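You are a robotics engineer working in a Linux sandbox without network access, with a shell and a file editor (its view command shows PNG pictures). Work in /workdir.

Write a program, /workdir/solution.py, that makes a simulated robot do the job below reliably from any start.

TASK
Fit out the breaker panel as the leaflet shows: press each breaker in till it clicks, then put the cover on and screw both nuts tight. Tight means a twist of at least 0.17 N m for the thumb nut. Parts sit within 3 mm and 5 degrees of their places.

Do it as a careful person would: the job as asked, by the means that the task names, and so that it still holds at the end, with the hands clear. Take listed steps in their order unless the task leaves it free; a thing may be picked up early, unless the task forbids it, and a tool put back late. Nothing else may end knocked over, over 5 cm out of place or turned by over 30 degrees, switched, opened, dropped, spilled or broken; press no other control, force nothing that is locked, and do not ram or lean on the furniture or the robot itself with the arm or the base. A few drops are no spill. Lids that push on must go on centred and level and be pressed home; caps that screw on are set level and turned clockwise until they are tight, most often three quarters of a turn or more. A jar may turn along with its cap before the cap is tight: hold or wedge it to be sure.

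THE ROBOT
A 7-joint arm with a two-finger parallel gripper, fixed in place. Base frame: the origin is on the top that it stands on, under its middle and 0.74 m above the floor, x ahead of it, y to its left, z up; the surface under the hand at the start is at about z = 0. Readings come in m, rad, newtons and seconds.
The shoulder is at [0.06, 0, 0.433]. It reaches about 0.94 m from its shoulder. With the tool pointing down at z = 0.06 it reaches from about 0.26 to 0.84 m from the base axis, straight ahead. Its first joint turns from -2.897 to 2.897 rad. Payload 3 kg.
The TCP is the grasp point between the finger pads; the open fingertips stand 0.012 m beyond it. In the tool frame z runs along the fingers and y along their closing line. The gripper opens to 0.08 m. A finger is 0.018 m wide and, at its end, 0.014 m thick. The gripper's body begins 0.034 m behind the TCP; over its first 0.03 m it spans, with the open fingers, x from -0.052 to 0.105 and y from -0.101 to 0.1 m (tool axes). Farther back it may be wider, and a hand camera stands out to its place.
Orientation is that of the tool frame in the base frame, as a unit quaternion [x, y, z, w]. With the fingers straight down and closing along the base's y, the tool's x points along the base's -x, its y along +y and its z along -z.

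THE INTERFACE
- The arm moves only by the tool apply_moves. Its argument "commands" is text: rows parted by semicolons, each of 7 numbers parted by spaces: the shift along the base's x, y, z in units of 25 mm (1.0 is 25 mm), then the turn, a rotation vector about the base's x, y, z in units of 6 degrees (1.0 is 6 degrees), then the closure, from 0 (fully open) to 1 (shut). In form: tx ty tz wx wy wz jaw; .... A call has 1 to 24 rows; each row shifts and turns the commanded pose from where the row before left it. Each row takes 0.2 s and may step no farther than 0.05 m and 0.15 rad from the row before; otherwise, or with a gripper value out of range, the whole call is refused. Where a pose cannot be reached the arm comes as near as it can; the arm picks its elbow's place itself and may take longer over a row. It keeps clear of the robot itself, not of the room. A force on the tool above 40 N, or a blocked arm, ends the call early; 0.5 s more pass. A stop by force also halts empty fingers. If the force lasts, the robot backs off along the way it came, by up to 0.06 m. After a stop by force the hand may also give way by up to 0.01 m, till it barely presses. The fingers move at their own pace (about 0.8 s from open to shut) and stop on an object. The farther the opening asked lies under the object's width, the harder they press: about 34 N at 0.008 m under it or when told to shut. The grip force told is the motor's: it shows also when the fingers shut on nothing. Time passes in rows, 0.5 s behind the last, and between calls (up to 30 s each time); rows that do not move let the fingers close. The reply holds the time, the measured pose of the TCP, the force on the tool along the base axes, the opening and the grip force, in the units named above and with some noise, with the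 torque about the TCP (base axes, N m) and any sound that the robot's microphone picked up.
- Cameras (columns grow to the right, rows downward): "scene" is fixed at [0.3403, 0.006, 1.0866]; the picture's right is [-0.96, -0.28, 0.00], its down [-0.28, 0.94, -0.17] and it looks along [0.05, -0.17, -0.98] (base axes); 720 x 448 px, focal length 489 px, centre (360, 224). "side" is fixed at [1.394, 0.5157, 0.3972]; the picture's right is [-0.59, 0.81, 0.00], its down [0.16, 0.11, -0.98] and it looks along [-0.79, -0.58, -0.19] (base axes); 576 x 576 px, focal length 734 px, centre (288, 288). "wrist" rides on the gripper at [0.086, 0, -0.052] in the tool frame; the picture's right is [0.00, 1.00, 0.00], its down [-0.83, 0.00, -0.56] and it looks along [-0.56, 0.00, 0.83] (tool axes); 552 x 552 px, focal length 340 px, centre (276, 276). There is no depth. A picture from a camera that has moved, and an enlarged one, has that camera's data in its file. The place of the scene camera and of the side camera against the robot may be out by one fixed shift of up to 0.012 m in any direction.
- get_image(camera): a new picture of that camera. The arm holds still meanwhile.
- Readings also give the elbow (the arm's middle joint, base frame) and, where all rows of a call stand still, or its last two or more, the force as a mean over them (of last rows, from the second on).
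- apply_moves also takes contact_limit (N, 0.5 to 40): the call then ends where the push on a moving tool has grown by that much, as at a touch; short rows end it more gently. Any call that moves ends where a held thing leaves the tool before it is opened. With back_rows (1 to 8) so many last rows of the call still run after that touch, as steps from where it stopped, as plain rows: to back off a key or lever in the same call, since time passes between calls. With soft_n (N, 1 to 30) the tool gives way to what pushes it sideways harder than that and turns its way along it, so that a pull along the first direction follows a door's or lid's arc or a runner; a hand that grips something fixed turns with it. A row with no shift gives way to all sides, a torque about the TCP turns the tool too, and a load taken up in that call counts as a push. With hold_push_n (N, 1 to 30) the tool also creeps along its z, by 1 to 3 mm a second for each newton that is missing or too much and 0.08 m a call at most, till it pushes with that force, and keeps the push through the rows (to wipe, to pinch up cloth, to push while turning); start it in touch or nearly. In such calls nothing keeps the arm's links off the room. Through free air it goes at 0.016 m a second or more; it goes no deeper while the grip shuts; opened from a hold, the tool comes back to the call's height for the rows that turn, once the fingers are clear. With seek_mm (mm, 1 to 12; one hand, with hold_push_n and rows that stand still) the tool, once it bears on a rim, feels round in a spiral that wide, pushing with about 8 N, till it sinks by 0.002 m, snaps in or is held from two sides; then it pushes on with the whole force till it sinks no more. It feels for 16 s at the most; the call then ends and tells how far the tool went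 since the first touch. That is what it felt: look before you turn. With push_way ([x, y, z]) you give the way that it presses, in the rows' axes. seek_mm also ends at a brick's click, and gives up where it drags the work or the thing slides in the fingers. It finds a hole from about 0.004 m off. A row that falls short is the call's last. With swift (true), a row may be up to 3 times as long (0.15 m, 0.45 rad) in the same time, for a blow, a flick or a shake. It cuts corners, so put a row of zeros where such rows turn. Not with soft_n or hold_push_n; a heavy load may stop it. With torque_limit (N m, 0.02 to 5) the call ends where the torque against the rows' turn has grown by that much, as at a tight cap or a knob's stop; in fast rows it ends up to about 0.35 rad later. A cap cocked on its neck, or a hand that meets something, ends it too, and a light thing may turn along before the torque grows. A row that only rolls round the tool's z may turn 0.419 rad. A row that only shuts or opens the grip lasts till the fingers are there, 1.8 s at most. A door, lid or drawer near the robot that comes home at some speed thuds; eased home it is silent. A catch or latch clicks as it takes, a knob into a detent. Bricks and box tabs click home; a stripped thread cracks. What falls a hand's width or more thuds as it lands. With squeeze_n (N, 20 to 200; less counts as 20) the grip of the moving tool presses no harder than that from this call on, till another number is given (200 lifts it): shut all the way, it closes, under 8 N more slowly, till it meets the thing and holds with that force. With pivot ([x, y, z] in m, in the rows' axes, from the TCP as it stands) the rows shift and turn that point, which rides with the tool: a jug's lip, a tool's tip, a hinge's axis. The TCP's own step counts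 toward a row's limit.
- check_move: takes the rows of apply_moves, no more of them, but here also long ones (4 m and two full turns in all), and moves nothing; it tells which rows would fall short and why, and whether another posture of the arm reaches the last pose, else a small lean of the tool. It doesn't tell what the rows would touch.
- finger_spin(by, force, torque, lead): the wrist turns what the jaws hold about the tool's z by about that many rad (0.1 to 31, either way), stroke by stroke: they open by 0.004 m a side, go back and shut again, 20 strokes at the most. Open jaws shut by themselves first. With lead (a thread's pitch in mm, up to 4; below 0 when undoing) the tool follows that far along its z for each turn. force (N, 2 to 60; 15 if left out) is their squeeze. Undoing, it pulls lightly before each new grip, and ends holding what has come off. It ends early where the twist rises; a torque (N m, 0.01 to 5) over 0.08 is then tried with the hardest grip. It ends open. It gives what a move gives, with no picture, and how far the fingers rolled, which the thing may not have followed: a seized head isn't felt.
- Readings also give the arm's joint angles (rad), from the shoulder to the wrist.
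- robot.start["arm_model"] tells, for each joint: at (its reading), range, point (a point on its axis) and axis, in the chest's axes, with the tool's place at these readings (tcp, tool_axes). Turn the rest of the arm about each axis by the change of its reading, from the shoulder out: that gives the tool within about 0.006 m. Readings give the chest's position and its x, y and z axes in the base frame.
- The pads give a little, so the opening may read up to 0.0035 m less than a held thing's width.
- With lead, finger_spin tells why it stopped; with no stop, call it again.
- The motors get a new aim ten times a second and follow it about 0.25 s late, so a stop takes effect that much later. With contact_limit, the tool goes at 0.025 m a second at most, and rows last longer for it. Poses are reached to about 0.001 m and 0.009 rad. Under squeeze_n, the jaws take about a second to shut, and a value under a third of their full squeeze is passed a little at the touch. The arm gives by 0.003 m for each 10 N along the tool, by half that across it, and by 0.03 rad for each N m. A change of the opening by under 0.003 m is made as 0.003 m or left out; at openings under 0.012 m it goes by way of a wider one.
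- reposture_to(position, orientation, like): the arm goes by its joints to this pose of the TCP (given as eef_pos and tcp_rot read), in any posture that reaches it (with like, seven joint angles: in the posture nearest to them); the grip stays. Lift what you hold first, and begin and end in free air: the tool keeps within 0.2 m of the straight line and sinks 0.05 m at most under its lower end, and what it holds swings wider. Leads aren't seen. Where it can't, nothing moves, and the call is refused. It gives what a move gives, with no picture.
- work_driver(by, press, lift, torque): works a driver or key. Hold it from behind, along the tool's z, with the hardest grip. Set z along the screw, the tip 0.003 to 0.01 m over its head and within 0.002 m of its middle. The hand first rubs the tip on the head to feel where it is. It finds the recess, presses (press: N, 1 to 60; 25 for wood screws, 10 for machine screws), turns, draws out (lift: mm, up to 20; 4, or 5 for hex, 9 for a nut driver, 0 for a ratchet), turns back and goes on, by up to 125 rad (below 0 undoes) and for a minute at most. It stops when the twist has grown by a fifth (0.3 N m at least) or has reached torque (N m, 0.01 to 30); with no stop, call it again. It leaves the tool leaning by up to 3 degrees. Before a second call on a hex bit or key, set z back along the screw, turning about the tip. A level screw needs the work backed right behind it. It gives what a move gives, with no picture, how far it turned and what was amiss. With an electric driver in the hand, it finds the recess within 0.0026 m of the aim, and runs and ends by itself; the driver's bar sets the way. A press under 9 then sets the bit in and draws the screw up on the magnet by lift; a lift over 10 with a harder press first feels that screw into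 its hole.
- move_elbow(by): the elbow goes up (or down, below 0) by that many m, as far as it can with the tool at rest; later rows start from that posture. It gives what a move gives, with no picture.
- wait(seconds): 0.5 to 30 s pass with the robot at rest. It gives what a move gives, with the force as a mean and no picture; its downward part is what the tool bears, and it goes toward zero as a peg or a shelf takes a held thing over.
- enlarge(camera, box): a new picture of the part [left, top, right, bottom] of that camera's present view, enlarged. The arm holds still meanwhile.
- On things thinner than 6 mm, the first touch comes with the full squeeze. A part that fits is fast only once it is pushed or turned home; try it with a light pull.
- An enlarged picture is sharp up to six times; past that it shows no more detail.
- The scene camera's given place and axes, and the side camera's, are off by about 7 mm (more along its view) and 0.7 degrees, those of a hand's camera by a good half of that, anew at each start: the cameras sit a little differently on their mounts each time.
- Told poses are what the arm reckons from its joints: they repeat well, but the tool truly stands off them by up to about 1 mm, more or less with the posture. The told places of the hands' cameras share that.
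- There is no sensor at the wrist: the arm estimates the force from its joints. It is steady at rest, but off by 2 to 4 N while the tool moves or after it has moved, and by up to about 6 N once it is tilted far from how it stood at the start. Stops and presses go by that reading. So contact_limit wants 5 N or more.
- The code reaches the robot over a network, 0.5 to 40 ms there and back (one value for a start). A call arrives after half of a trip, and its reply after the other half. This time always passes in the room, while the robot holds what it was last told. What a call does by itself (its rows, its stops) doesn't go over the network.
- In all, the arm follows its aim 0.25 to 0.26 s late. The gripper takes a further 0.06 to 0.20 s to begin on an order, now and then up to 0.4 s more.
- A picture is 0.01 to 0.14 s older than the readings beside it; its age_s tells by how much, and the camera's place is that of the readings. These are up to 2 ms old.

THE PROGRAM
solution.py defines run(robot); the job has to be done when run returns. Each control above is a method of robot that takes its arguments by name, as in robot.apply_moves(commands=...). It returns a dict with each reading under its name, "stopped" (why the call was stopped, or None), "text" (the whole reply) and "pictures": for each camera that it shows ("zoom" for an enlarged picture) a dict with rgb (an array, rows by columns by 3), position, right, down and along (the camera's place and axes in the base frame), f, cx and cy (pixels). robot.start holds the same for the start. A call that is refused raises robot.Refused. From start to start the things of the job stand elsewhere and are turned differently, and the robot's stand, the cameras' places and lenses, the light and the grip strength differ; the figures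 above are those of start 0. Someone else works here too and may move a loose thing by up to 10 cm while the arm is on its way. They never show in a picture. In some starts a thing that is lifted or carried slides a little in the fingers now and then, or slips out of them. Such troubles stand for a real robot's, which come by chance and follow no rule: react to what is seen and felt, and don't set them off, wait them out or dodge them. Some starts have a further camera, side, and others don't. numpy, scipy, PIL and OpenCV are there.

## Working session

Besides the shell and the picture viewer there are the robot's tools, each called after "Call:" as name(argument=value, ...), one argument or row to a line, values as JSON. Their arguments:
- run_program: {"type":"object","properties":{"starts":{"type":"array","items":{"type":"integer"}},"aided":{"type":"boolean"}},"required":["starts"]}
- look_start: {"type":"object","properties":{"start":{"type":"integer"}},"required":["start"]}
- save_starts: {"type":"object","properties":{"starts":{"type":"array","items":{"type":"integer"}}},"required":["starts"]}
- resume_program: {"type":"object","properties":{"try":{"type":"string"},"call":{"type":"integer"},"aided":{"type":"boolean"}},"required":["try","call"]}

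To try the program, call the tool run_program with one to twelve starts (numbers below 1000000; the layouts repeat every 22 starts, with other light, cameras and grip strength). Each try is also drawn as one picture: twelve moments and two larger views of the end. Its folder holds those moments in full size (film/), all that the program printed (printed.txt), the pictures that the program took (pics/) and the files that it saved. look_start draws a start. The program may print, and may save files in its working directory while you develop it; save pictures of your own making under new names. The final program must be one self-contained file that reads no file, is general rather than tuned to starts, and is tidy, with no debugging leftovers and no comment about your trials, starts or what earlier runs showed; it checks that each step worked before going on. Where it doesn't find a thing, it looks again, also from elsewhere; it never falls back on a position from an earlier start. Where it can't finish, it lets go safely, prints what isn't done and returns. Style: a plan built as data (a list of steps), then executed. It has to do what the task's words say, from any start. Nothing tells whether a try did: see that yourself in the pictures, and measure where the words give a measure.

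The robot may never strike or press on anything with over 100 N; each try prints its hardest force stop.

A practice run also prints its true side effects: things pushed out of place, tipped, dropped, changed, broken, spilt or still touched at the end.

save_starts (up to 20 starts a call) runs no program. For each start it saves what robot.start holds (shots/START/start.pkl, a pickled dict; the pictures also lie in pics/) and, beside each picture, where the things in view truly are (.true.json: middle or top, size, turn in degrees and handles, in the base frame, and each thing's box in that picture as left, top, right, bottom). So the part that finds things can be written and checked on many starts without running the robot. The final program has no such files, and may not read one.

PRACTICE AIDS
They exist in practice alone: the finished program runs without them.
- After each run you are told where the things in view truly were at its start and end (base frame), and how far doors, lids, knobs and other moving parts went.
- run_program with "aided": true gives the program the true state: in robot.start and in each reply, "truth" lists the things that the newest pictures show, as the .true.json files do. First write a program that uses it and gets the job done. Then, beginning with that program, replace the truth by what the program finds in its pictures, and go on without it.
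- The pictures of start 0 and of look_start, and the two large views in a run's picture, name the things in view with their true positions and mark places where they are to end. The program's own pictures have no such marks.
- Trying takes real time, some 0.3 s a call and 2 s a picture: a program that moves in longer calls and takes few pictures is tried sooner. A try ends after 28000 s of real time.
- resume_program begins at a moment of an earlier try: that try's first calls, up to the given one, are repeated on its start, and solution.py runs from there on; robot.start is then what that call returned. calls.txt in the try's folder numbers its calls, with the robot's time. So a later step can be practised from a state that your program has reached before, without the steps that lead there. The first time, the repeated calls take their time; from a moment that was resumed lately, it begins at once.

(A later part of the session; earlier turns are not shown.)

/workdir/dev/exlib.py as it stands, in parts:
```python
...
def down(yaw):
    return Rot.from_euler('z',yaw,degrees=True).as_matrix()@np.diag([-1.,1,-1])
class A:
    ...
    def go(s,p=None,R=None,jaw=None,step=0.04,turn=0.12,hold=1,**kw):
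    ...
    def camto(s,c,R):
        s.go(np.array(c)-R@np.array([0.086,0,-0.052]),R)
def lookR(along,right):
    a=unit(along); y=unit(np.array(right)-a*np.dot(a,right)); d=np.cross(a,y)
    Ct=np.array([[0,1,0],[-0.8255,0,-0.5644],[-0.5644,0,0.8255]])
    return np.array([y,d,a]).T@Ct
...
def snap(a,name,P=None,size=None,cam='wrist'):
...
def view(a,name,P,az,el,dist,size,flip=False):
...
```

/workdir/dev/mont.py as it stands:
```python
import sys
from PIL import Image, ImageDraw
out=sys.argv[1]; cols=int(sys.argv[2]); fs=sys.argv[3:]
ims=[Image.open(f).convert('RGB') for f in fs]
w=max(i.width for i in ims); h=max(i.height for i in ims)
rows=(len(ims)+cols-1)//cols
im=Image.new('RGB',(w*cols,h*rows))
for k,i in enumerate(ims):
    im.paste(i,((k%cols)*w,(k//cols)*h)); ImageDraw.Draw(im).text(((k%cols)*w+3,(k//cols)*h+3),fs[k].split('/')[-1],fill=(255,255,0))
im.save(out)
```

View /workdir/v/m.png

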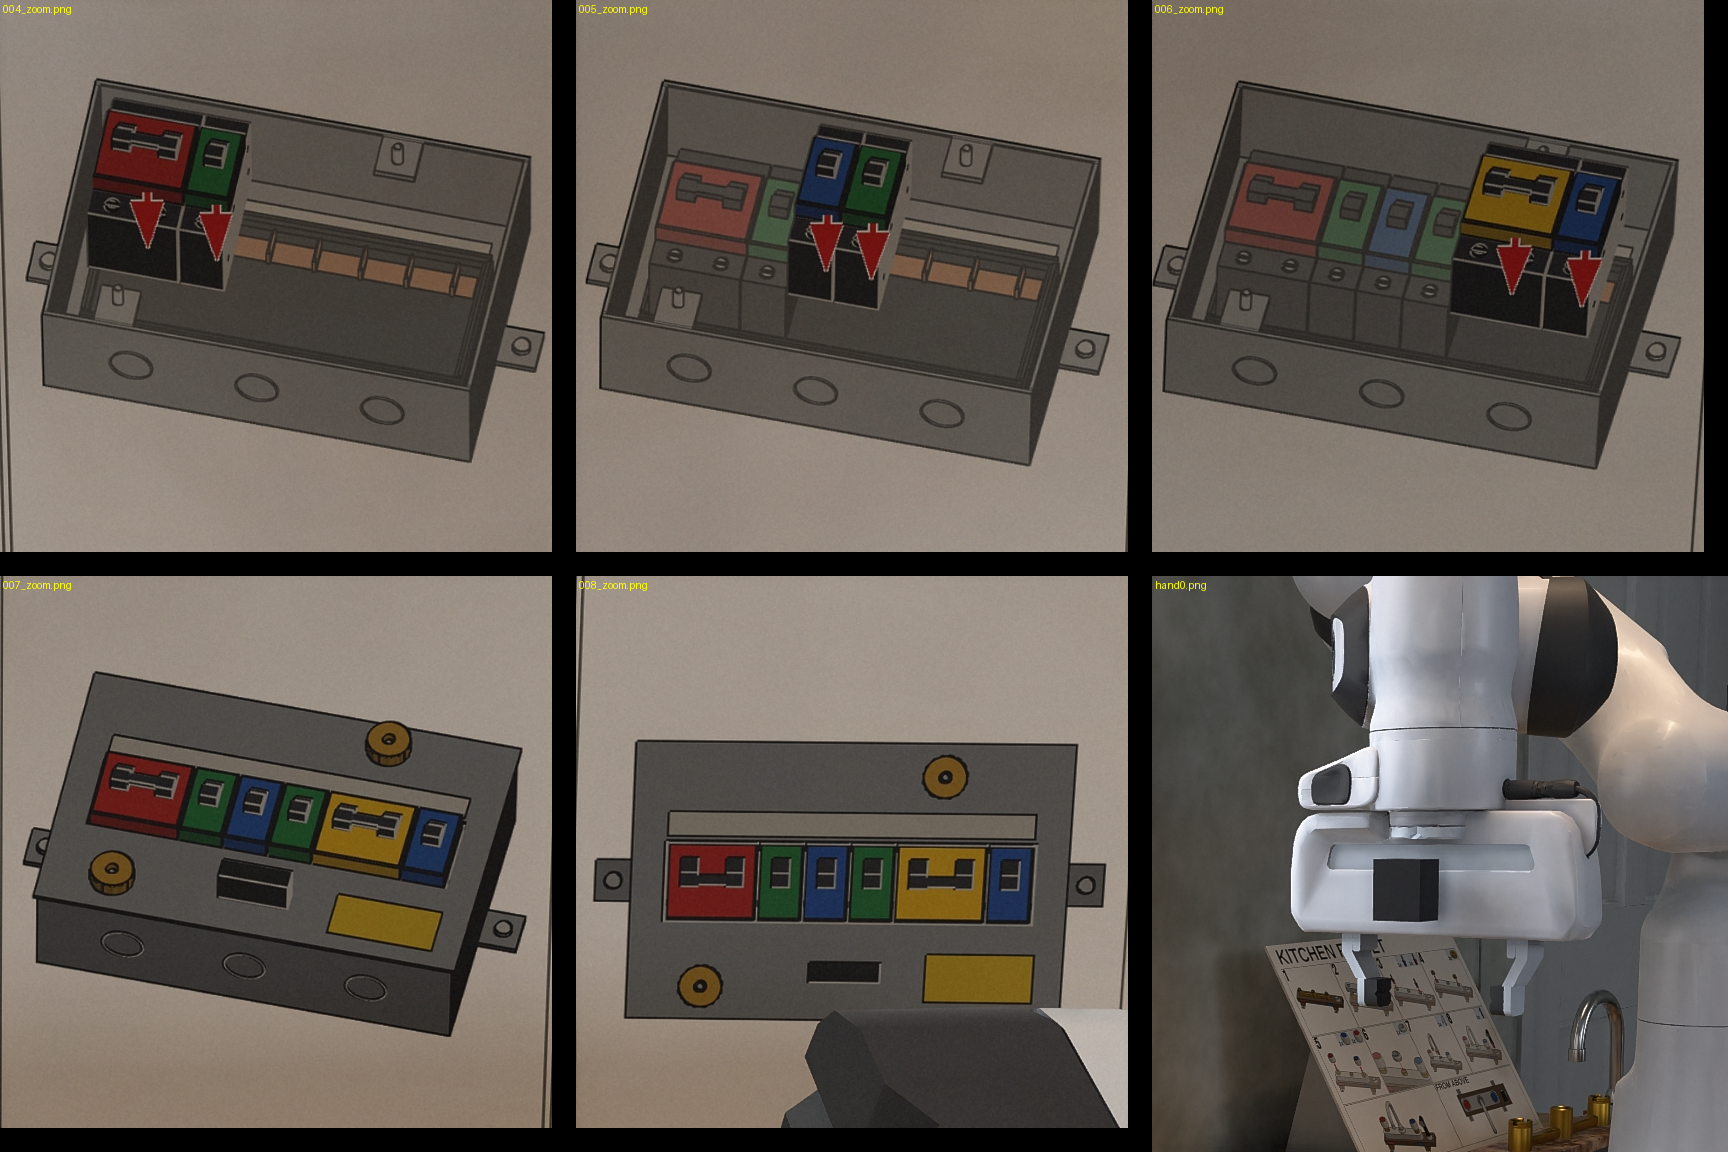

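View /workdir/v/m2.png

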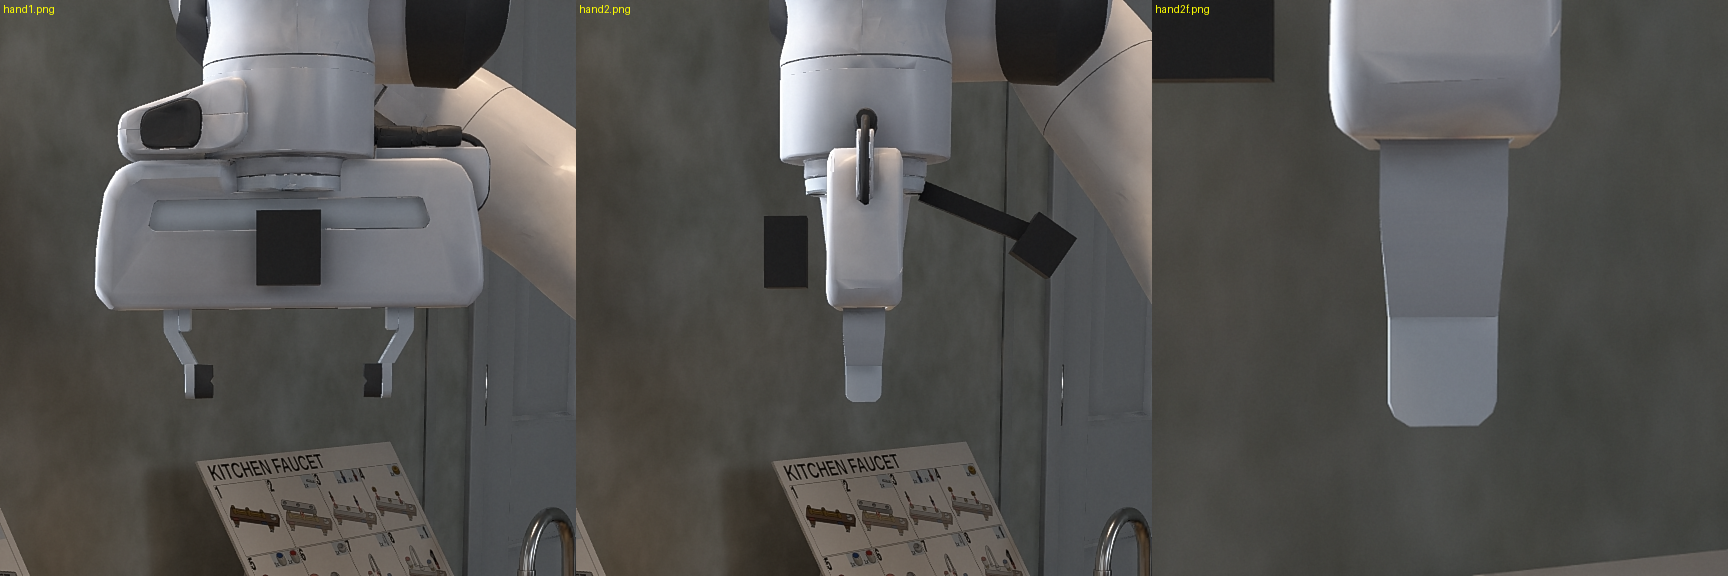

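```bash
cd /workdir; R=runs/006_start0; python3 dev/mont.py v/m.png 3 $R/blue_0.png $R/blue_90.png $R/blue_270.png $R/red_0.png $R/red_90.png $R/red_180.png $R/red_270.png $R/green_top.png $R/green_obl.png;  python3 dev/mont.py v/m2.png 3 $R/panel_90_90.png $R/panel_90_55.png $R/panel_180_55.png $R/panel_45_55.png $R/cover_90_90.png $R/cover_45_50.png $R/nut.png $R/red_top.png $R/blue_top.png
```

```text
(no output)
```

View /workdir/v/m.png

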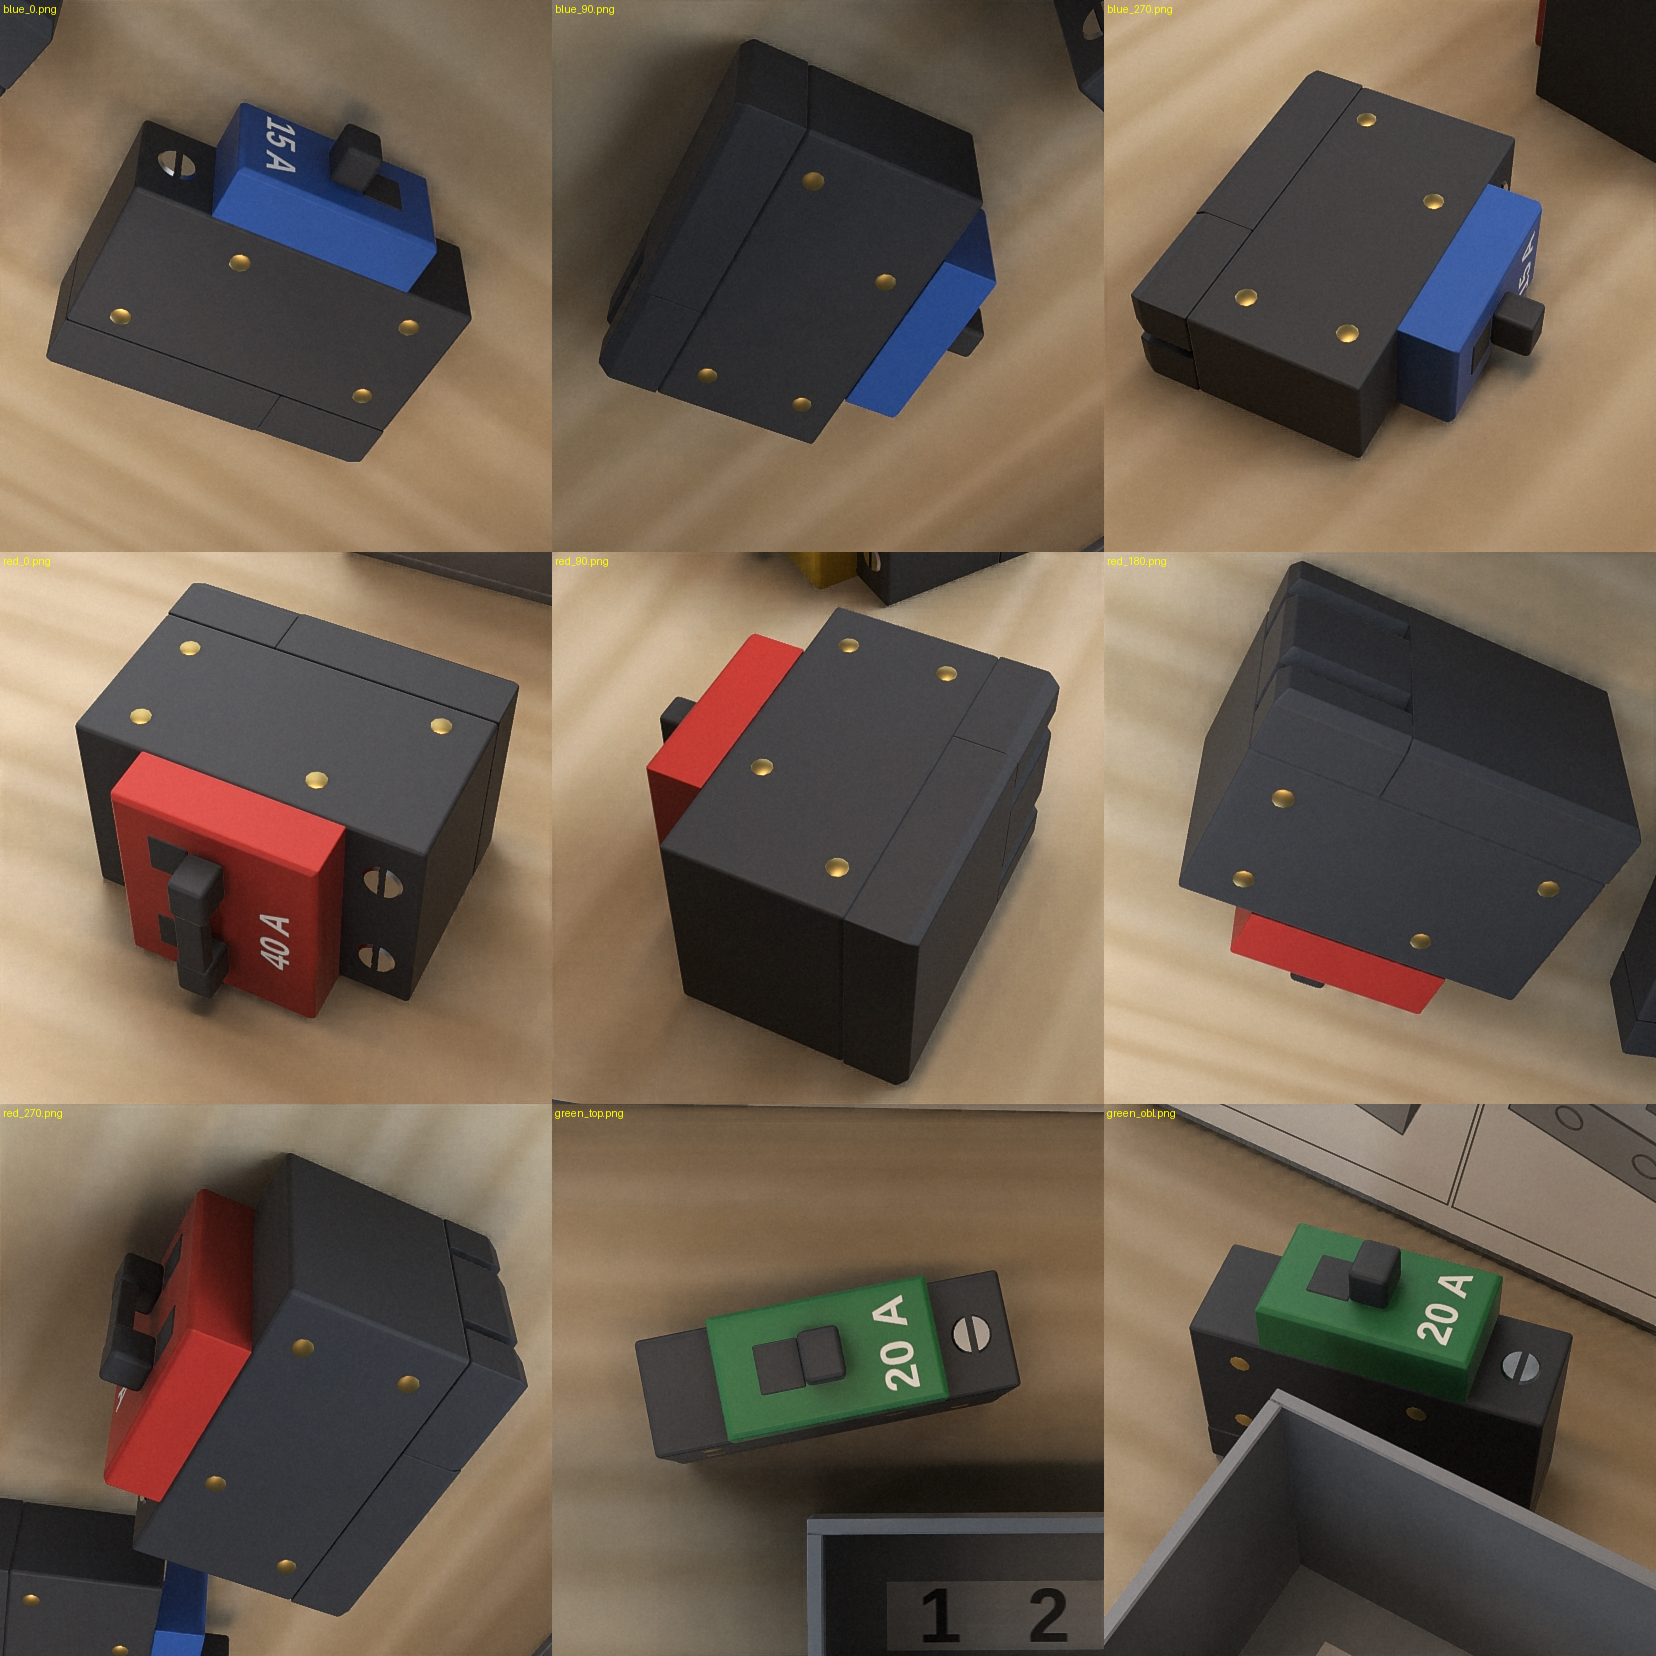

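View /workdir/v/m2.png

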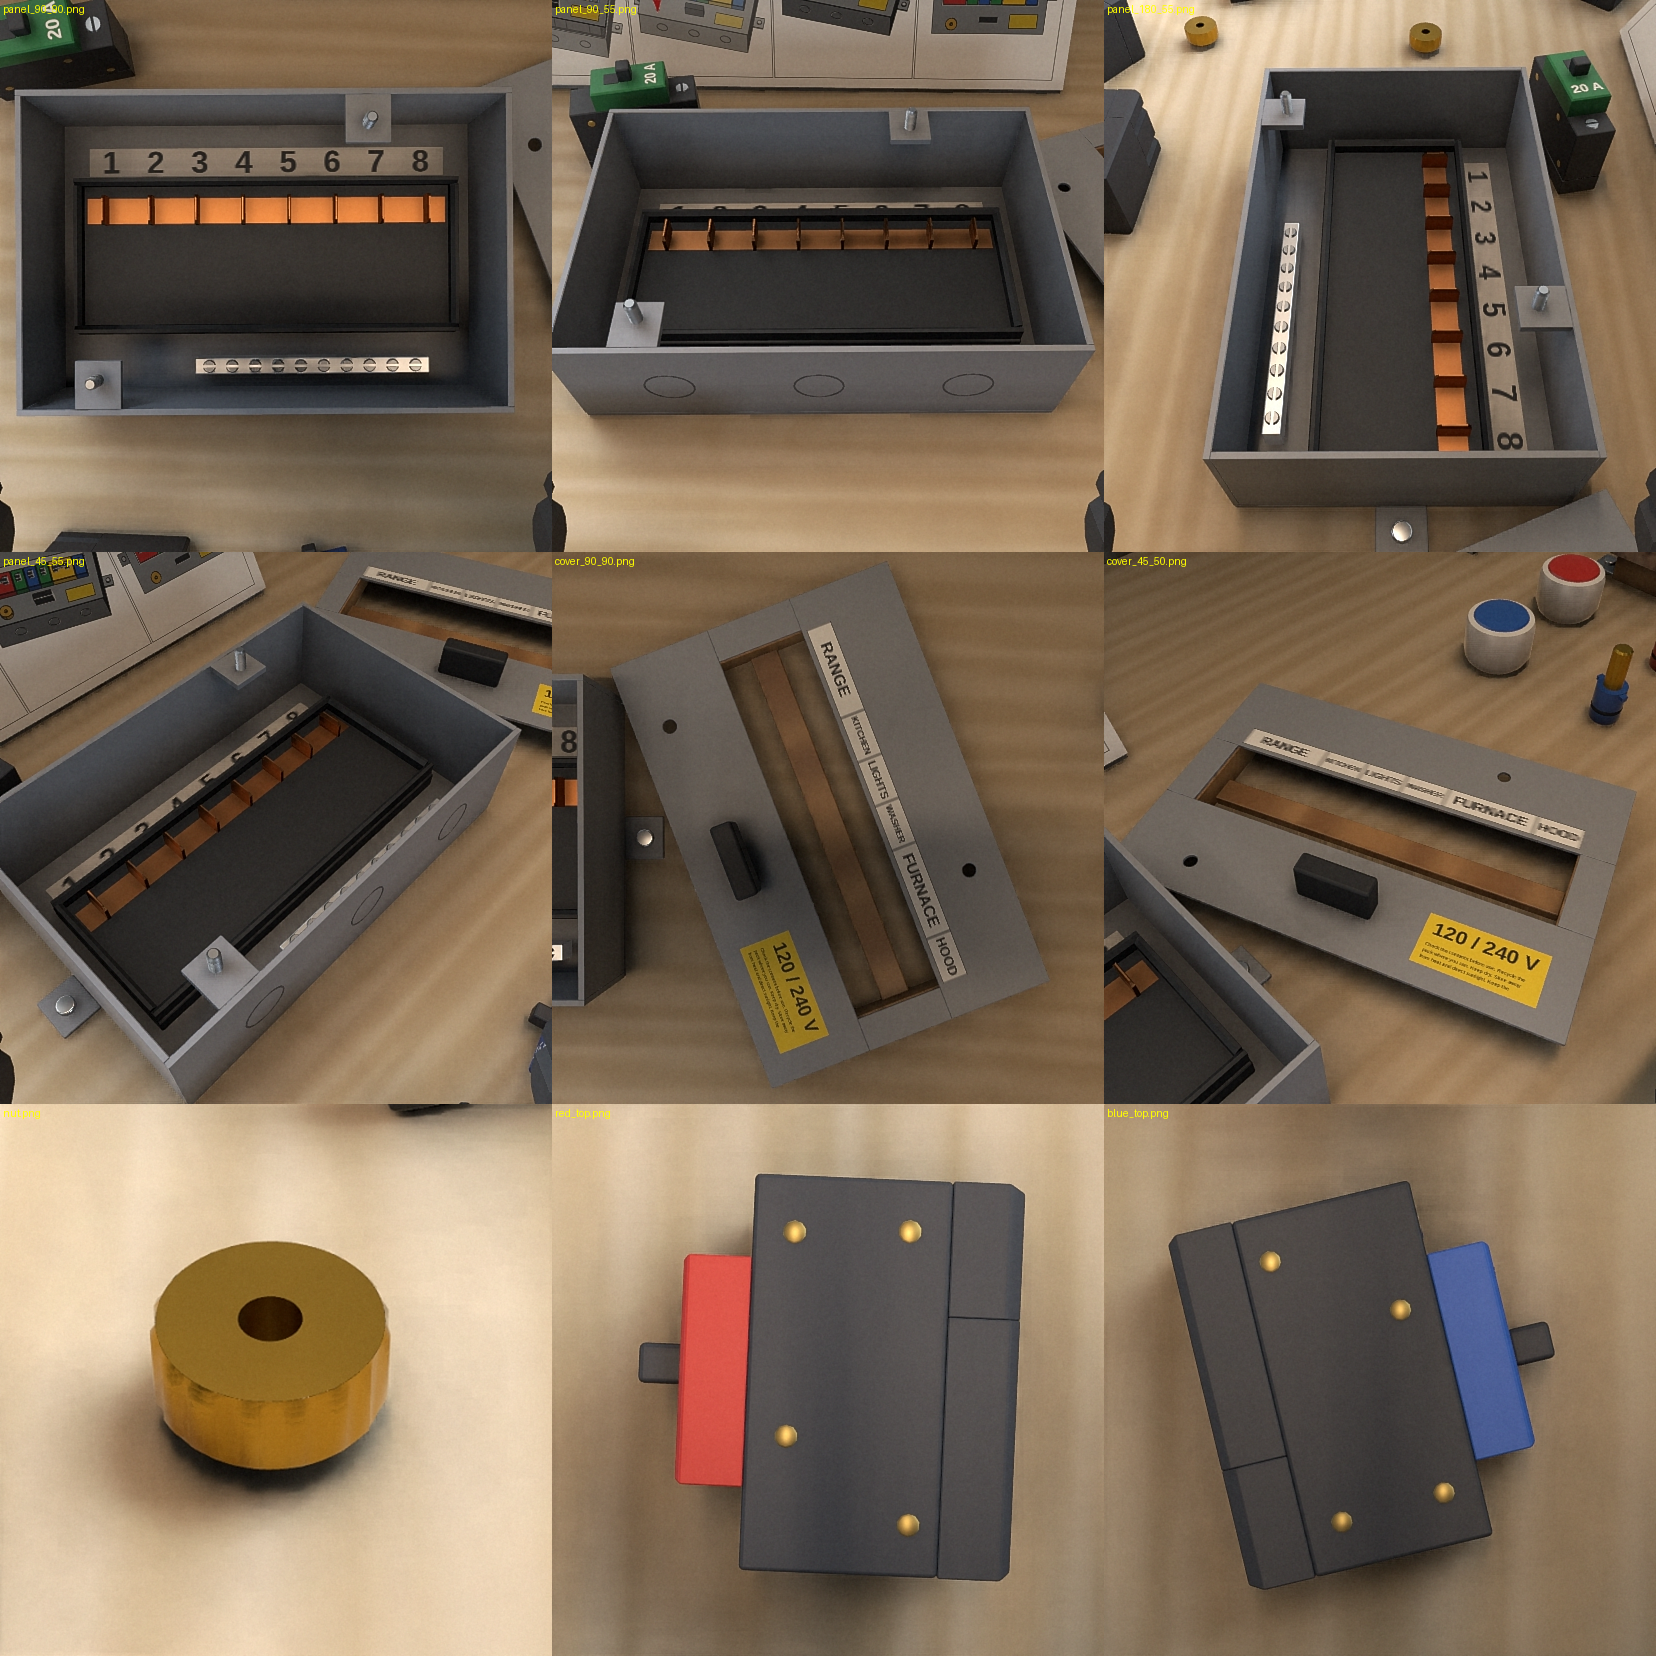

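```bash
cd /workdir; python3 -c "
import pickle,numpy as np,cv2
from scipy.spatial.transform import Rotation as Rot
np.set_printoptions(precision=4,suppress=True,linewidth=200)
ims=[]
for s in range(22):
    d=pickle.load(open(f'shots/{s}/start.pkl','rb')); w=d['pictures']['wrist']; m=d['arm_model']
    R=np.array(m['tool_axes']).T; 
    print(s,R.T@(w['position']-d['eef_pos']),R.T@w['right'],R.T@w['along'],w['f'],w['cx'],w['cy'], np.array(m['tcp'])+d['chest position']-d['eef_pos'], d['pictures']['scene']['rgb'].shape)
    ims.append(w['rgb'][330:552])
im=np.vstack([np.hstack(ims[i*3:i*3+3]) for i in range(4)])
cv2.imwrite('v/m.png',im[...,::-1])
"
```

```text
0 [ 0.0878 -0.0005 -0.0522] [0.0006 1.     0.0002] [-0.5645  0.0001  0.8254] 340.4 276.0 276.0 [ 0.0001  0.     -0.0001] (448, 720, 3)
1 [ 0.0856  0.0008 -0.0522] [-0.0022  1.      0.0005] [-0.5642 -0.0015  0.8256] 340.4 276.0 276.0 [-0.0002  0.0001 -0.0001] (448, 720, 3)
2 [ 0.0866  0.0019 -0.0525] [-0.0004  1.     -0.0004] [-0.5635  0.0001  0.8261] 340.4 276.0 276.0 [-0.      0.0003  0.0002] (448, 720, 3)
3 [ 0.0881  0.0005 -0.0525] [0.0001 1.     0.001 ] [-0.5637 -0.0008  0.826 ] 340.4 276.0 276.0 [-0.0001 -0.0001  0.0002] (448, 720, 3)
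4 [ 0.0877 -0.     -0.052 ] [0.0004 1.     0.0009] [-0.5611 -0.0006  0.8277] 340.4 276.0 276.0 [-0.0002  0.0001 -0.0003] (448, 720, 3)
5 [ 0.0866  0.0012 -0.0519] [-0.0013  1.     -0.    ] [-0.5616 -0.0008  0.8274] 340.4 276.0 276.0 [-0.0002  0.     -0.0002] (448, 720, 3)
6 [ 0.0852 -0.0006 -0.0523] [ 0.0003  1.     -0.001 ] [-0.5622  0.0009  0.827 ] 340.4 276.0 276.0 [0.0001 0.0001 0.0002] (448, 720, 3)
7 [ 0.0879  0.0003 -0.0524] [-0.0006  1.     -0.0007] [-0.5632  0.0002  0.8264] 340.4 276.0 276.0 [ 0.0002 -0.0001  0.0001] (448, 720, 3)
8 [ 0.0848 -0.0009 -0.0524] [0.0006 1.     0.0001] [-0.5625  0.0002  0.8268] 340.4 276.0 276.0 [-0.0002  0.0004 -0.0001] (448, 720, 3)
9 [ 0.0854 -0.0011 -0.0522] [-0.0001  1.      0.0013] [-0.5637 -0.0012  0.8259] 340.4 276.0 276.0 [0.0002 0.0001 0.    ] (448, 720, 3)
10 [ 0.0855  0.0011 -0.0522] [-0.0021  1.     -0.0019] [-0.5627  0.0004  0.8267] 340.4 276.0 276.0 [ 0.      0.0003 -0.0001] (448, 720, 3)
11 [ 0.0851 -0.0001 -0.0523] [0.0016 1.     0.0005] [-0.5621  0.0005  0.8272] 340.4 276.0 276.0 [0.0001 0.     0.    ] (448, 720, 3)
12 [ 0.0868  0.0016 -0.0524] [-0.001   1.     -0.0003] [-0.5617 -0.0003  0.8274] 340.4 276.0 276.0 [0.0002 0.     0.0002] (448, 720, 3)
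13 [ 0.0861 -0.0017 -0.0522] [-0.0001  1.      0.001 ] [-0.5605 -0.0009  0.8283] 340.4 276.0 276.0 [-0.0001 -0.0002 -0.0001] (448, 720, 3)
14 [ 0.0861 -0.0013 -0.0521] [0.0012 1.     0.0008] [-0.5617 -0.      0.8274] 340.4 276.0 276.0 [-0.0001 -0.0001 -0.0001] (448, 720, 3)
15 [ 0.0855 -0.0012 -0.0515] [0.0006 1.     0.0003] [-0.5614  0.0001  0.8276] 340.4 276.0 276.0 [-0.0001  0.      0.0001] (448, 720, 3)
16 [ 0.085  -0.0012 -0.0523] [0.0012 1.     0.0008] [-0.5628 -0.      0.8266] 340.4 276.0 276.0 [ 0.0001 -0.      0.0001] (448, 720, 3)
17 [ 0.0879  0.0005 -0.0526] [-0.      1.      0.0004] [-0.5625 -0.0003  0.8268] 340.4 276.0 276.0 [-0.0002  0.0004  0.0003] (448, 720, 3)
18 [ 0.0877  0.001  -0.0525] [-0.001   1.     -0.0016] [-0.5619  0.0009  0.8272] 340.4 276.0 276.0 [-0.0001 -0.0004 -0.0002] (448, 720, 3)
19 [ 0.0869 -0.0015 -0.0522] [ 0.0009  1.     -0.0002] [-0.563   0.0007  0.8264] 340.4 276.0 276.0 [ 0.      0.     -0.0002] (448, 720, 3)
20 [ 0.0857 -0.0011 -0.0525] [-0.0002  1.      0.0004] [-0.5624 -0.0005  0.8269] 340.4 276.0 276.0 [0.0001 0.0001 0.0004] (448, 720, 3)
21 [ 0.0849  0.0001 -0.0522] [ 0.0015  1.     -0.0002] [-0.5621  0.001   0.8271] 340.4 276.0 276.0 [ 0.0003 -0.0001  0.0001] (448, 720, 3)
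```

View /workdir/v/m.png

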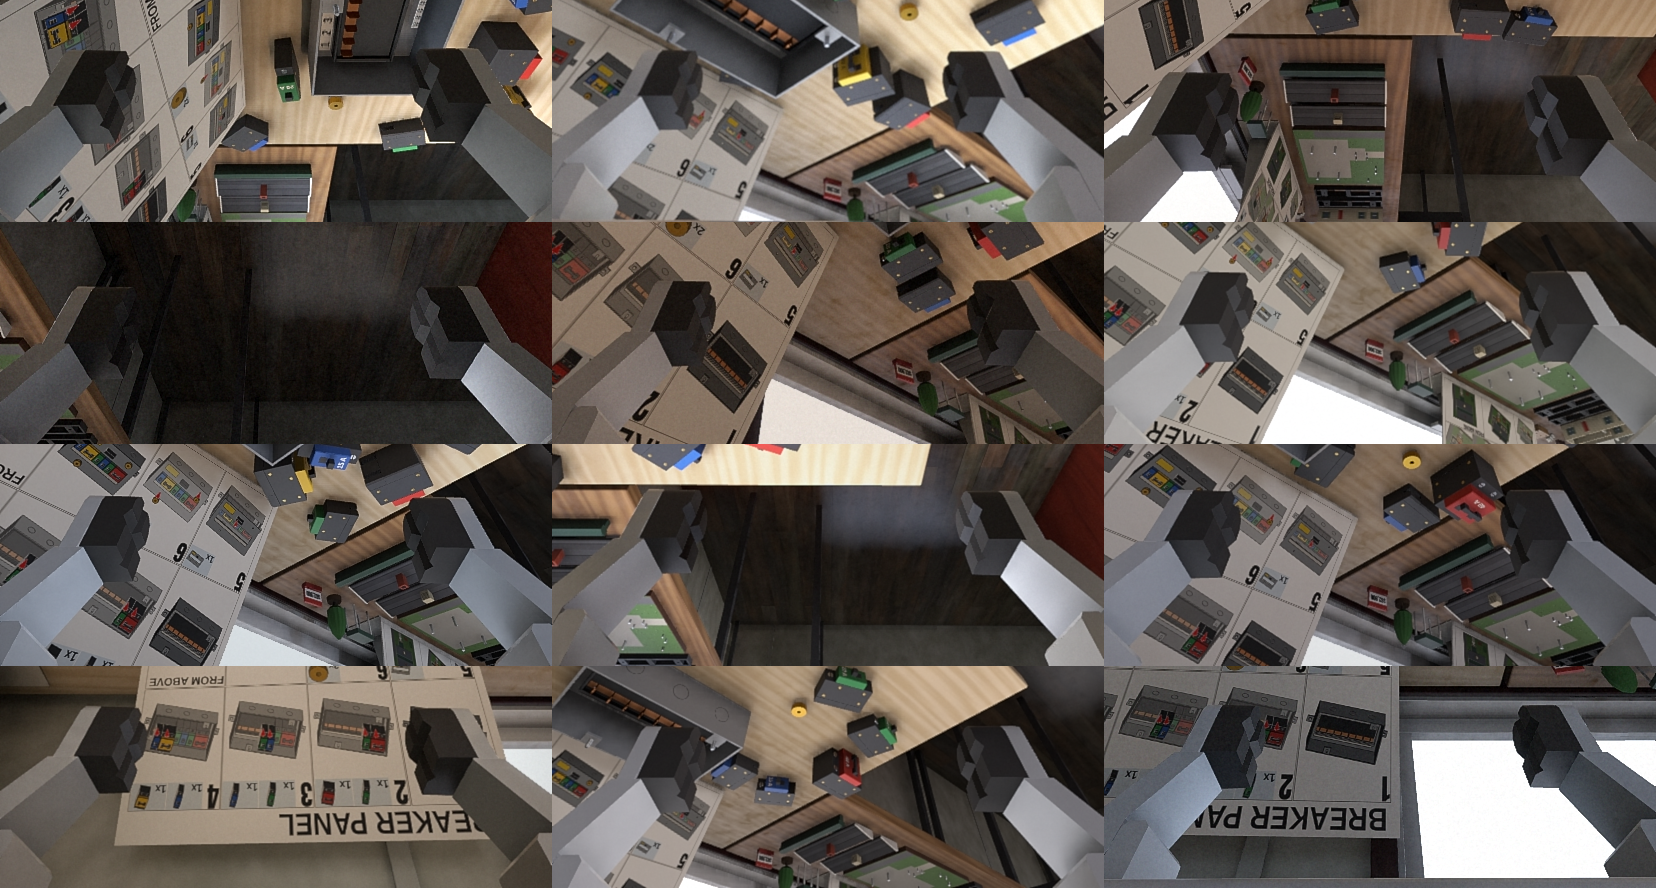

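```bash
cd /workdir; cat > dev/tri.py <<'EOF'
import pickle,numpy as np
from scipy.optimize import least_squares
from scipy.spatial.transform import Rotation as Rot
np.set_printoptions(precision=2,suppress=True,linewidth=200)
R0='runs/006_start0/'
V={n:pickle.load(open(R0+n+'.pkl','rb')) for n in ['panel_90_90','panel_90_55','panel_180_55','panel_45_55','cover_90_90','cover_45_50']}
off={'panel_90_90':(0,0),'panel_90_55':(552,0),'panel_180_55':(1104,0),'panel_45_55':(0,552),'cover_90_90':(552,552),'cover_45_50':(1104,552)}
a,b,c,d,e,f=V
obs={
'BL':{a:(15,90),b:(607,109),c:(1526,68)},
'BR':{a:(513,88),b:(1030,110),c:(1607,458),d:(304,605)},
'FL':{a:(17,415),c:(1263,69),d:(167,1062)},
'FR':{a:(514,407),b:(1094,351),c:(1204,459),d:(521,731)},
'studF':{a:(91,382),b:(629,303),c:(1285,94),d:(213,953)},
'studB':{a:(372,118),b:(910,112),c:(1543,291),d:(239,652)},
'cuBL':{a:(87,198),c:(1445,153)},
'cuFL':{a:(88,224),b:(648,250),c:(1422,153),d:(91,930)},
'cuFR':{a:(445,222),b:(994,248),d:(346,722)},
'nbBL':{a:(196,359),c:(1299,223)},
'nbFL':{a:(196,373),c:(1284,223)},
'nbBR':{a:(428,358),c:(1280,434)},
'nbFR':{a:(428,372),c:(1262,434)},
'lbBL':{a:(90,150),c:(1487,163),d:(46,888)},
'lbBR':{a:(442,148),d:(302,703)},
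'brF_BL':{a:(75,361),b:(617,302),c:(1304,99),d:(182,971)},
'brF_BR':{a:(121,361),b:(663,302),c:(1304,125),d:(221,936)},
'brB_FL':{a:(346,142),b:(890,140),c:(1515,285),d:(235,684)},
'brB_FR':{a:(391,141),b:(931,140),c:(1521,328),d:(265,666)},
'footFL':{b:(586,413),},
'footFR':{b:(1055,410),c:(1234,506)},
'flBL':{a:(65,127),b:(640,188)},
'flBR':{a:(467,125),b:(1000,188),d:(304,680)},
'c_FL':{e:(612,668)},
'c_BL':{e:(888,562),f:(1259,683)},
'c_BR':{e:(1049,981),f:(1636,792)},
'c_FR':{e:(775,1087),f:(1565,1046)},
'c_hF':{e:(669.5,726.5),f:(1190,860.5)},
'c_hB':{e:(969,870),f:(1504,777)},
'c_wFL':{e:(721,663),f:(1195,801)},
'c_wBL':{e:(801,631),f:(1238,746)},
'c_wBR':{e:(938,986),f:(1581,854)},
'c_wFR':{e:(859,1018),f:(1559,923)},
'c_lBL':{e:(829,622),f:(1253,729)},
'c_lFL':{e:(807,630),f:(1243,742)},
'c_lBR':{e:(966,974),f:(1585,832)},
'c_lFR':{e:(944,983),f:(1582,848)},
'c_yFL':{e:(741,948),f:(1409,958)},
'c_yBL':{e:(788,930),f:(1431,913)},
'c_yBR':{e:(828,1035),f:(1552,950)},
'c_yFR':{e:(781,1053),f:(1537,1008)},
}
obs={k:v for k,v in obs.items() if len(v)>1}
names=list(obs)
def cam(v,h):
    R=np.array([v['right'],v['down'],v['along']]).T
    return R@Rot.from_rotvec(h[3:]).as_matrix(), v['position']+R@h[:3]
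def res(x):
    r=[]
    for i,k in enumerate(names):
        for n,u in obs[k].items():
            R,t=cam(V[n],x[:6]); p=R.T@(x[6+3*i:9+3*i]-t); v=V[n]
            r+=[v['cx']+v['f']*p[0]/p[2]-(u[0]-off[n][0]+.5),v['cy']+v['f']*p[1]/p[2]-(u[1]-off[n][1]+.5)]
    return np.r_[r,x[:3]/0.004,x[3:6]/0.007]
x0=np.r_[np.zeros(6),np.tile([0.3,-0.3,0.03],len(names))]
s=least_squares(res,x0,loss='soft_l1')
print(s.x[:6]*1000,np.sqrt(np.mean(s.fun**2)))
P=dict(zip(names,s.x[6:].reshape(-1,3)))
o=(P['BL']+P['BR']+P['FL']+P['FR'])/4; ex=P['BR']+P['FR']-P['BL']-P['FL']; ya=np.arctan2(ex[1],ex[0]); print(o*1000,np.degrees(ya))
Rp=Rot.from_euler('z',ya).as_matrix(); o[2]=0
for k in names:
    if k[:2]!='c_': print(k,Rp.T@(P[k]-o)*1000)
o=(P['c_BL']+P['c_FR'])/2; ex=P['c_BR']-P['c_BL']; ya=np.arctan2(ex[1],ex[0]); print(o*1000,np.degrees(ya))
Rp=Rot.from_euler('z',ya).as_matrix(); o[2]=0
for k in names:
    if k[:2]=='c_': print(k,Rp.T@(P[k]-o)*1000)
EOF
python3 dev/tri.py
```

```text
[ 0.32  3.24 -0.2   3.56  0.61  4.12] 0.7906671243256734
[ 349.3  -295.72   67.49] 179.96125680930135
BL [-121.77   78.69   67.58]
BR [120.96  78.94  65.98]
FL [-119.75  -78.69   70.07]
FR [120.56 -78.94  66.34]
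studF [-81.47 -62.01  80.57]
studB [49.85 61.72 79.16]
cuBL [-101.99   32.42   15.74]
cuFL [-101.61   17.47   15.54]
cuFR [101.32  18.1   15.12]
nbBL [-40.25 -58.67  18.42]
nbFL [-40.24 -67.04  18.44]
nbBR [ 90.58 -58.69  16.42]
nbFR [ 90.57 -67.07  16.4 ]
lbBL [-102.88   61.61    6.02]
lbBR [102.77  62.06   3.35]
brF_BL [-92.45 -53.63  67.95]
brF_BR [-70.83 -53.34  67.47]
brB_FL [38.96 52.7  67.89]
brB_FR [61.42 53.01 66.95]
footFR [120.97 -79.19   3.44]
flBL [-117.84   74.81    5.82]
flBR [116.77  74.74   5.6 ]
[ 114.53 -301.99   17.56] 110.7186599368635
c_BL [-123.05   80.24   18.77]
c_BR [122.01  80.24  19.3 ]
c_FR [123.05 -80.24  16.35]
c_hF [-81.11 -63.07  20.06]
c_hB [50.18 61.25 19.6 ]
c_wFL [-104.25  -24.74   17.26]
c_wBL [-104.5    22.43   18.94]
c_wBR [103.46  23.04  19.84]
c_wFR [104.06 -23.24  20.3 ]
c_lBL [-103.35   38.38   19.91]
c_lFL [-103.31   25.78   19.86]
c_lBR [102.45  39.5   19.3 ]
c_lFR [102.95  26.62  20.5 ]
c_yFL [ 45.3  -69.77  19.81]
c_yBL [ 45.48 -42.35  19.67]
c_yBR [105.08 -41.85  24.77]
c_yFR [106.68 -69.79  19.33]
```

```bash
cd /workdir; mkdir -p src; cat > src/a_head.py <<'EOF'
"""Fit out the breaker panel: press in six breakers, put the cover on, tighten two thumb nuts.

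Lengths are metres and poses are 4 x 4 matrices. The wrist camera is calibrated on the panel,
every part is located by fitting an edge model of it to pictures, and every hand pose is checked
against a box model of the table top and a model of the arm before the arm goes there.
"""
from dataclasses import dataclass, field
from itertools import product

import cv2
import numpy as np
from scipy.spatial.transform import Rotation

MM = 0.001
DEG = np.pi / 180
X, Y, Z = np.eye(3)


class Trouble(Exception):
    """A step did not work."""


# ---------------------------------------------------------------- poses

def unit(v):
    return np.asarray(v, float) / np.linalg.norm(v)


def frame(position=(0, 0, 0), axes=None):
    pose = np.eye(4)
    pose[:3, 3] = position
    if axes is not None:
        pose[:3, :3] = axes
    return pose


def shift(x=0.0, y=0.0, z=0.0):
    return frame((x, y, z))


def turn(axis, angle):
    return frame(axes=Rotation.from_rotvec(np.asarray(axis, float) * angle).as_matrix())


def twist(six):
    """The pose made of a shift and a rotation vector."""
    return frame(six[:3], cv2.Rodrigues(np.asarray(six[3:], float))[0])


def flat(x, y, yaw, z=0.0):
    return shift(x, y, z) @ turn(Z, yaw)


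def inverse(pose):
    return frame(-pose[:3, :3].T @ pose[:3, 3], pose[:3, :3].T)


def carry(pose, points):
    return np.asarray(points, float) @ pose[:3, :3].T + pose[:3, 3]


def rotation_vector(axes):
    return Rotation.from_matrix(axes).as_rotvec()


def apart(a, b):
    """Distance and angle between two poses."""
    cosine = (np.trace(a[:3, :3].T @ b[:3, :3]) - 1) / 2
    return np.linalg.norm(a[:3, 3] - b[:3, 3]), np.arccos(np.clip(cosine, -1, 1))


def near(a, b, distance, angle):
    off, askew = apart(a, b)
    return off <= distance and askew <= angle


def between(a, b, share):
    swing = rotation_vector(b[:3, :3] @ a[:3, :3].T) * share
    return frame(a[:3, 3] + share * (b[:3, 3] - a[:3, 3]),
                 Rotation.from_rotvec(swing).as_matrix() @ a[:3, :3])


def heading(v):
    return np.arctan2(v[1], v[0])


def wrap(angle):
    return (angle + np.pi) % (2 * np.pi) - np.pi


EOF
cat > dev/edge0.py <<'EOF'
import sys; sys.path.insert(0,'/workdir/src')
from a_head import *
import pickle
np.set_printoptions(precision=2,suppress=True,linewidth=200)
class View:
    def __init__(s,pic,mount=np.eye(4)):
        s.rgb=np.ascontiguousarray(pic['rgb']); s.f=pic['f']; s.c=np.array([pic['cx'],pic['cy']])
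        ax=np.array([pic['right'],pic['down'],pic['along']]).T
        s.told=frame(pic['position'],Rotation.from_matrix(ax).as_matrix()); s.pose=s.told@mount
        s.tone=np.sqrt(cv2.GaussianBlur(s.rgb.astype(np.float32),(0,0),0.7)+8)
    def project(s,P,pose=None):
        q=carry(inverse(s.pose if pose is None else pose),P)
        return s.c+s.f*q[...,:2]/q[...,2:]
def hidden(points,eye,boxes):
    if not len(boxes): return np.zeros(len(points),bool)
    b=np.asarray(boxes); way=eye-points; way=np.where(np.abs(way)<1e-9,1e-9,way)[:,None]
    lo=(b[:,0]+0.0003-points[:,None])/way; hi=(b[:,1]-0.0003-points[:,None])/way
    a=np.minimum(lo,hi).max(2); z=np.maximum(lo,hi).min(2)
    return ((a<z)&(z>0)&(a<1)).any(1)
def box(x0,x1,y0,y1,z0,z1): return np.array([[x0,y0,z0],[x1,y1,z1]])*MM
def loop(pts):
    p=np.array(pts)*MM; return list(np.stack([p,np.roll(p,-1,0)],1))
def rect(x0,x1,y0,y1,z): return loop([(x0,y0,z),(x1,y0,z),(x1,y1,z),(x0,y1,z)])
def ring(c,r,a=X,b=Y,n=16):
    t=np.arange(n)*2*np.pi/n; r=r*(1+(np.pi/n)**2/3)
    return loop(np.array(c)+r*(np.cos(t)[:,None]*a+np.sin(t)[:,None]*b))
def seg(a,b): return [np.array([a,b])*MM]
def match(view,edges,solids,pose,reach,spacing=5):
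    edges=np.array(edges); ends=view.project(carry(pose,edges))
    n=np.clip(np.linalg.norm(ends[:,1]-ends[:,0],axis=1)/spacing,1,80).astype(int)
    idx=np.repeat(np.arange(len(edges)),n); sh=np.concatenate([(np.arange(k)+.5)/k for k in n])
    P=edges[idx,0]+sh[:,None]*(edges[idx,1]-edges[idx,0])
    uv=view.project(carry(pose,P)); H,W=view.rgb.shape[:2]
    ok=~hidden(P,carry(inverse(pose),view.pose[:3,3]),solids)&(uv>reach+3).all(1)&(uv<[W-reach-3,H-reach-3]).all(1)
    idx,sh,uv=idx[ok],sh[ok],uv[ok]
    if not len(idx): return idx,sh,uv,uv,sh
    t=ends[idx,1]-ends[idx,0]; t/=np.linalg.norm(t,axis=1)[:,None]+1e-9; nr=np.stack([-t[:,1],t[:,0]],1)
    o=np.arange(-reach-1,reach+1.01,0.5)
    prof=0
    for a in (-1.3,0,1.3):
        g=(uv[:,None]+o[None,:,None]*nr[:,None]+a*t[:,None]-0.5).astype(np.float32)
        prof=prof+cv2.remap(view.tone,g[...,0],g[...,1],cv2.INTER_CUBIC)/3
    d=np.linalg.norm(prof[:,2:]-prof[:,:-2],axis=2); o=o[1:-1]
    pk=(d[:,1:-1]>=d[:,:-2])&(d[:,1:-1]>d[:,2:])
    sc=np.sqrt(d[:,1:-1])*pk*np.exp(-0.5*(o[1:-1]/(0.7*reach))**2)
    k=sc.argmax(1)+1; r=np.arange(len(k))
    a,b,c=d[r,k-1],d[r,k],d[r,k+1]
    off=o[k]+0.25*(a-c)/np.minimum(a-2*b+c,-1e-6)
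    w=np.where(sc.max(1)>0,np.clip((b-0.08)/0.3,0,1),0)
    return idx,sh,uv+np.clip(off,-reach,reach)[:,None]*nr,nr,w
def draw(view,edges,solids,pose,m=None,scale=1):
    im=cv2.resize(view.rgb[...,::-1].copy(),None,fx=scale,fy=scale,interpolation=cv2.INTER_CUBIC); edges=np.array(edges)
    idx,sh,uv,nr,w=match(view,edges,solids,pose,2,4)
    P=edges[idx,0]+sh[:,None]*(edges[idx,1]-edges[idx,0]); u=view.project(carry(pose,P))
    for p,q,ww in zip(u,uv,w):
        good=ww>0.2 and np.linalg.norm(p-q)<1
        im[int(p[1]*scale),int(p[0]*scale)]=(0,255,0) if good else (255,0,255)
        im[int(p[1]*scale)+1,int(p[0]*scale)]=(0,255,0) if good else (255,0,255)
    return im
EOF
cat > dev/exp2.py <<'EOF'
def run(robot):
    a=A(robot)
    a.go([0.3,-0.3,0.35])
    Rp=Rot.from_euler('z',180,degrees=True).as_matrix(); o=np.array([0.3493,-0.2957,0])
    def shot(name,c,az,el,dist,size,yaw):
        az=np.radians(az); el=np.radians(el)
        d=np.array([np.cos(az)*np.cos(el),np.sin(az)*np.cos(el),np.sin(el)])
        cam=np.array(c)+d*dist
        best=None
        for roll in np.radians(np.arange(0,360,5)):
            R=lookR(-d,[np.cos(roll),np.sin(roll),0.0])
            cost=Rot.from_matrix(R@down(yaw).T).magnitude()
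            if best is None or cost<best[0]: best=(cost,R)
        a.camto(cam,best[1]); a.go(hold=3)
        snap(a,name+'_w'); snap(a,name,c,size)
    c=o+[0,0,0.04]
    shot('p0',c,0,90,0.33,0.28,0)
    shot('p1',c,180,62,0.3,0.28,0)
    shot('p2',c,90,62,0.3,0.28,-90)
    shot('p3',c,0,62,0.3,0.28,-170)
    shot('p4',c,270,70,0.33,0.28,-90)
    shot('p5',c,130,55,0.3,0.28,-50)
    shot('p6',c,50,55,0.3,0.28,-50)
    shot('d0',o+Rp@[-0.08,0.025,0.015],150,60,0.24,0.09,-30)
    shot('d1',o+Rp@[0.08,0.025,0.015],30,60,0.24,0.09,-130)
    shot('d2',o+Rp@[0.085,-0.02,0.015],-30,60,0.24,0.09,-130)
    shot('d3',o+Rp@[-0.081,-0.062,0.075],130,50,0.2,0.05,-50)
    shot('d4',o+Rp@[0.05,0.062,0.075],90,50,0.2,0.05,-90)
    c=[0.116,-0.302,0.02]
    shot('c0',c,0,90,0.38,0.3,-90)
    shot('c1',c,30,60,0.33,0.3,-130)
    shot('c2',c,-90,65,0.36,0.3,-90)
    shot('c3',c,-20,60,0.33,0.3,-160)
    shot('c4',[0.17,-0.285,0.03],60,55,0.25,0.1,-120)
    a.go([0.45,0.1,0.3],down(0),jaw=1)
    a.go([0.45,0.1,0.03])
    print(a.go([0.45,0.1,0.0],contact_limit=5,step=0.002)['text'])
    print(robot.wait(seconds=1)['text'])
    snap(a,'touch',[0.45,0.1,0.03],0.15,'side')
    snap(a,'touchw')
    for z in (0.012,0.011,0.010,0.009,0.008,0.007,0.006):
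        r=a.go([0.45,0.1,z],hold=3); print(z,r['eef_pos'],r['ft_force'])
    a.go([0.45,0.1,0.1])
EOF
cat dev/exlib.py dev/exp2.py > solution.py
```

```text
(no output)
```

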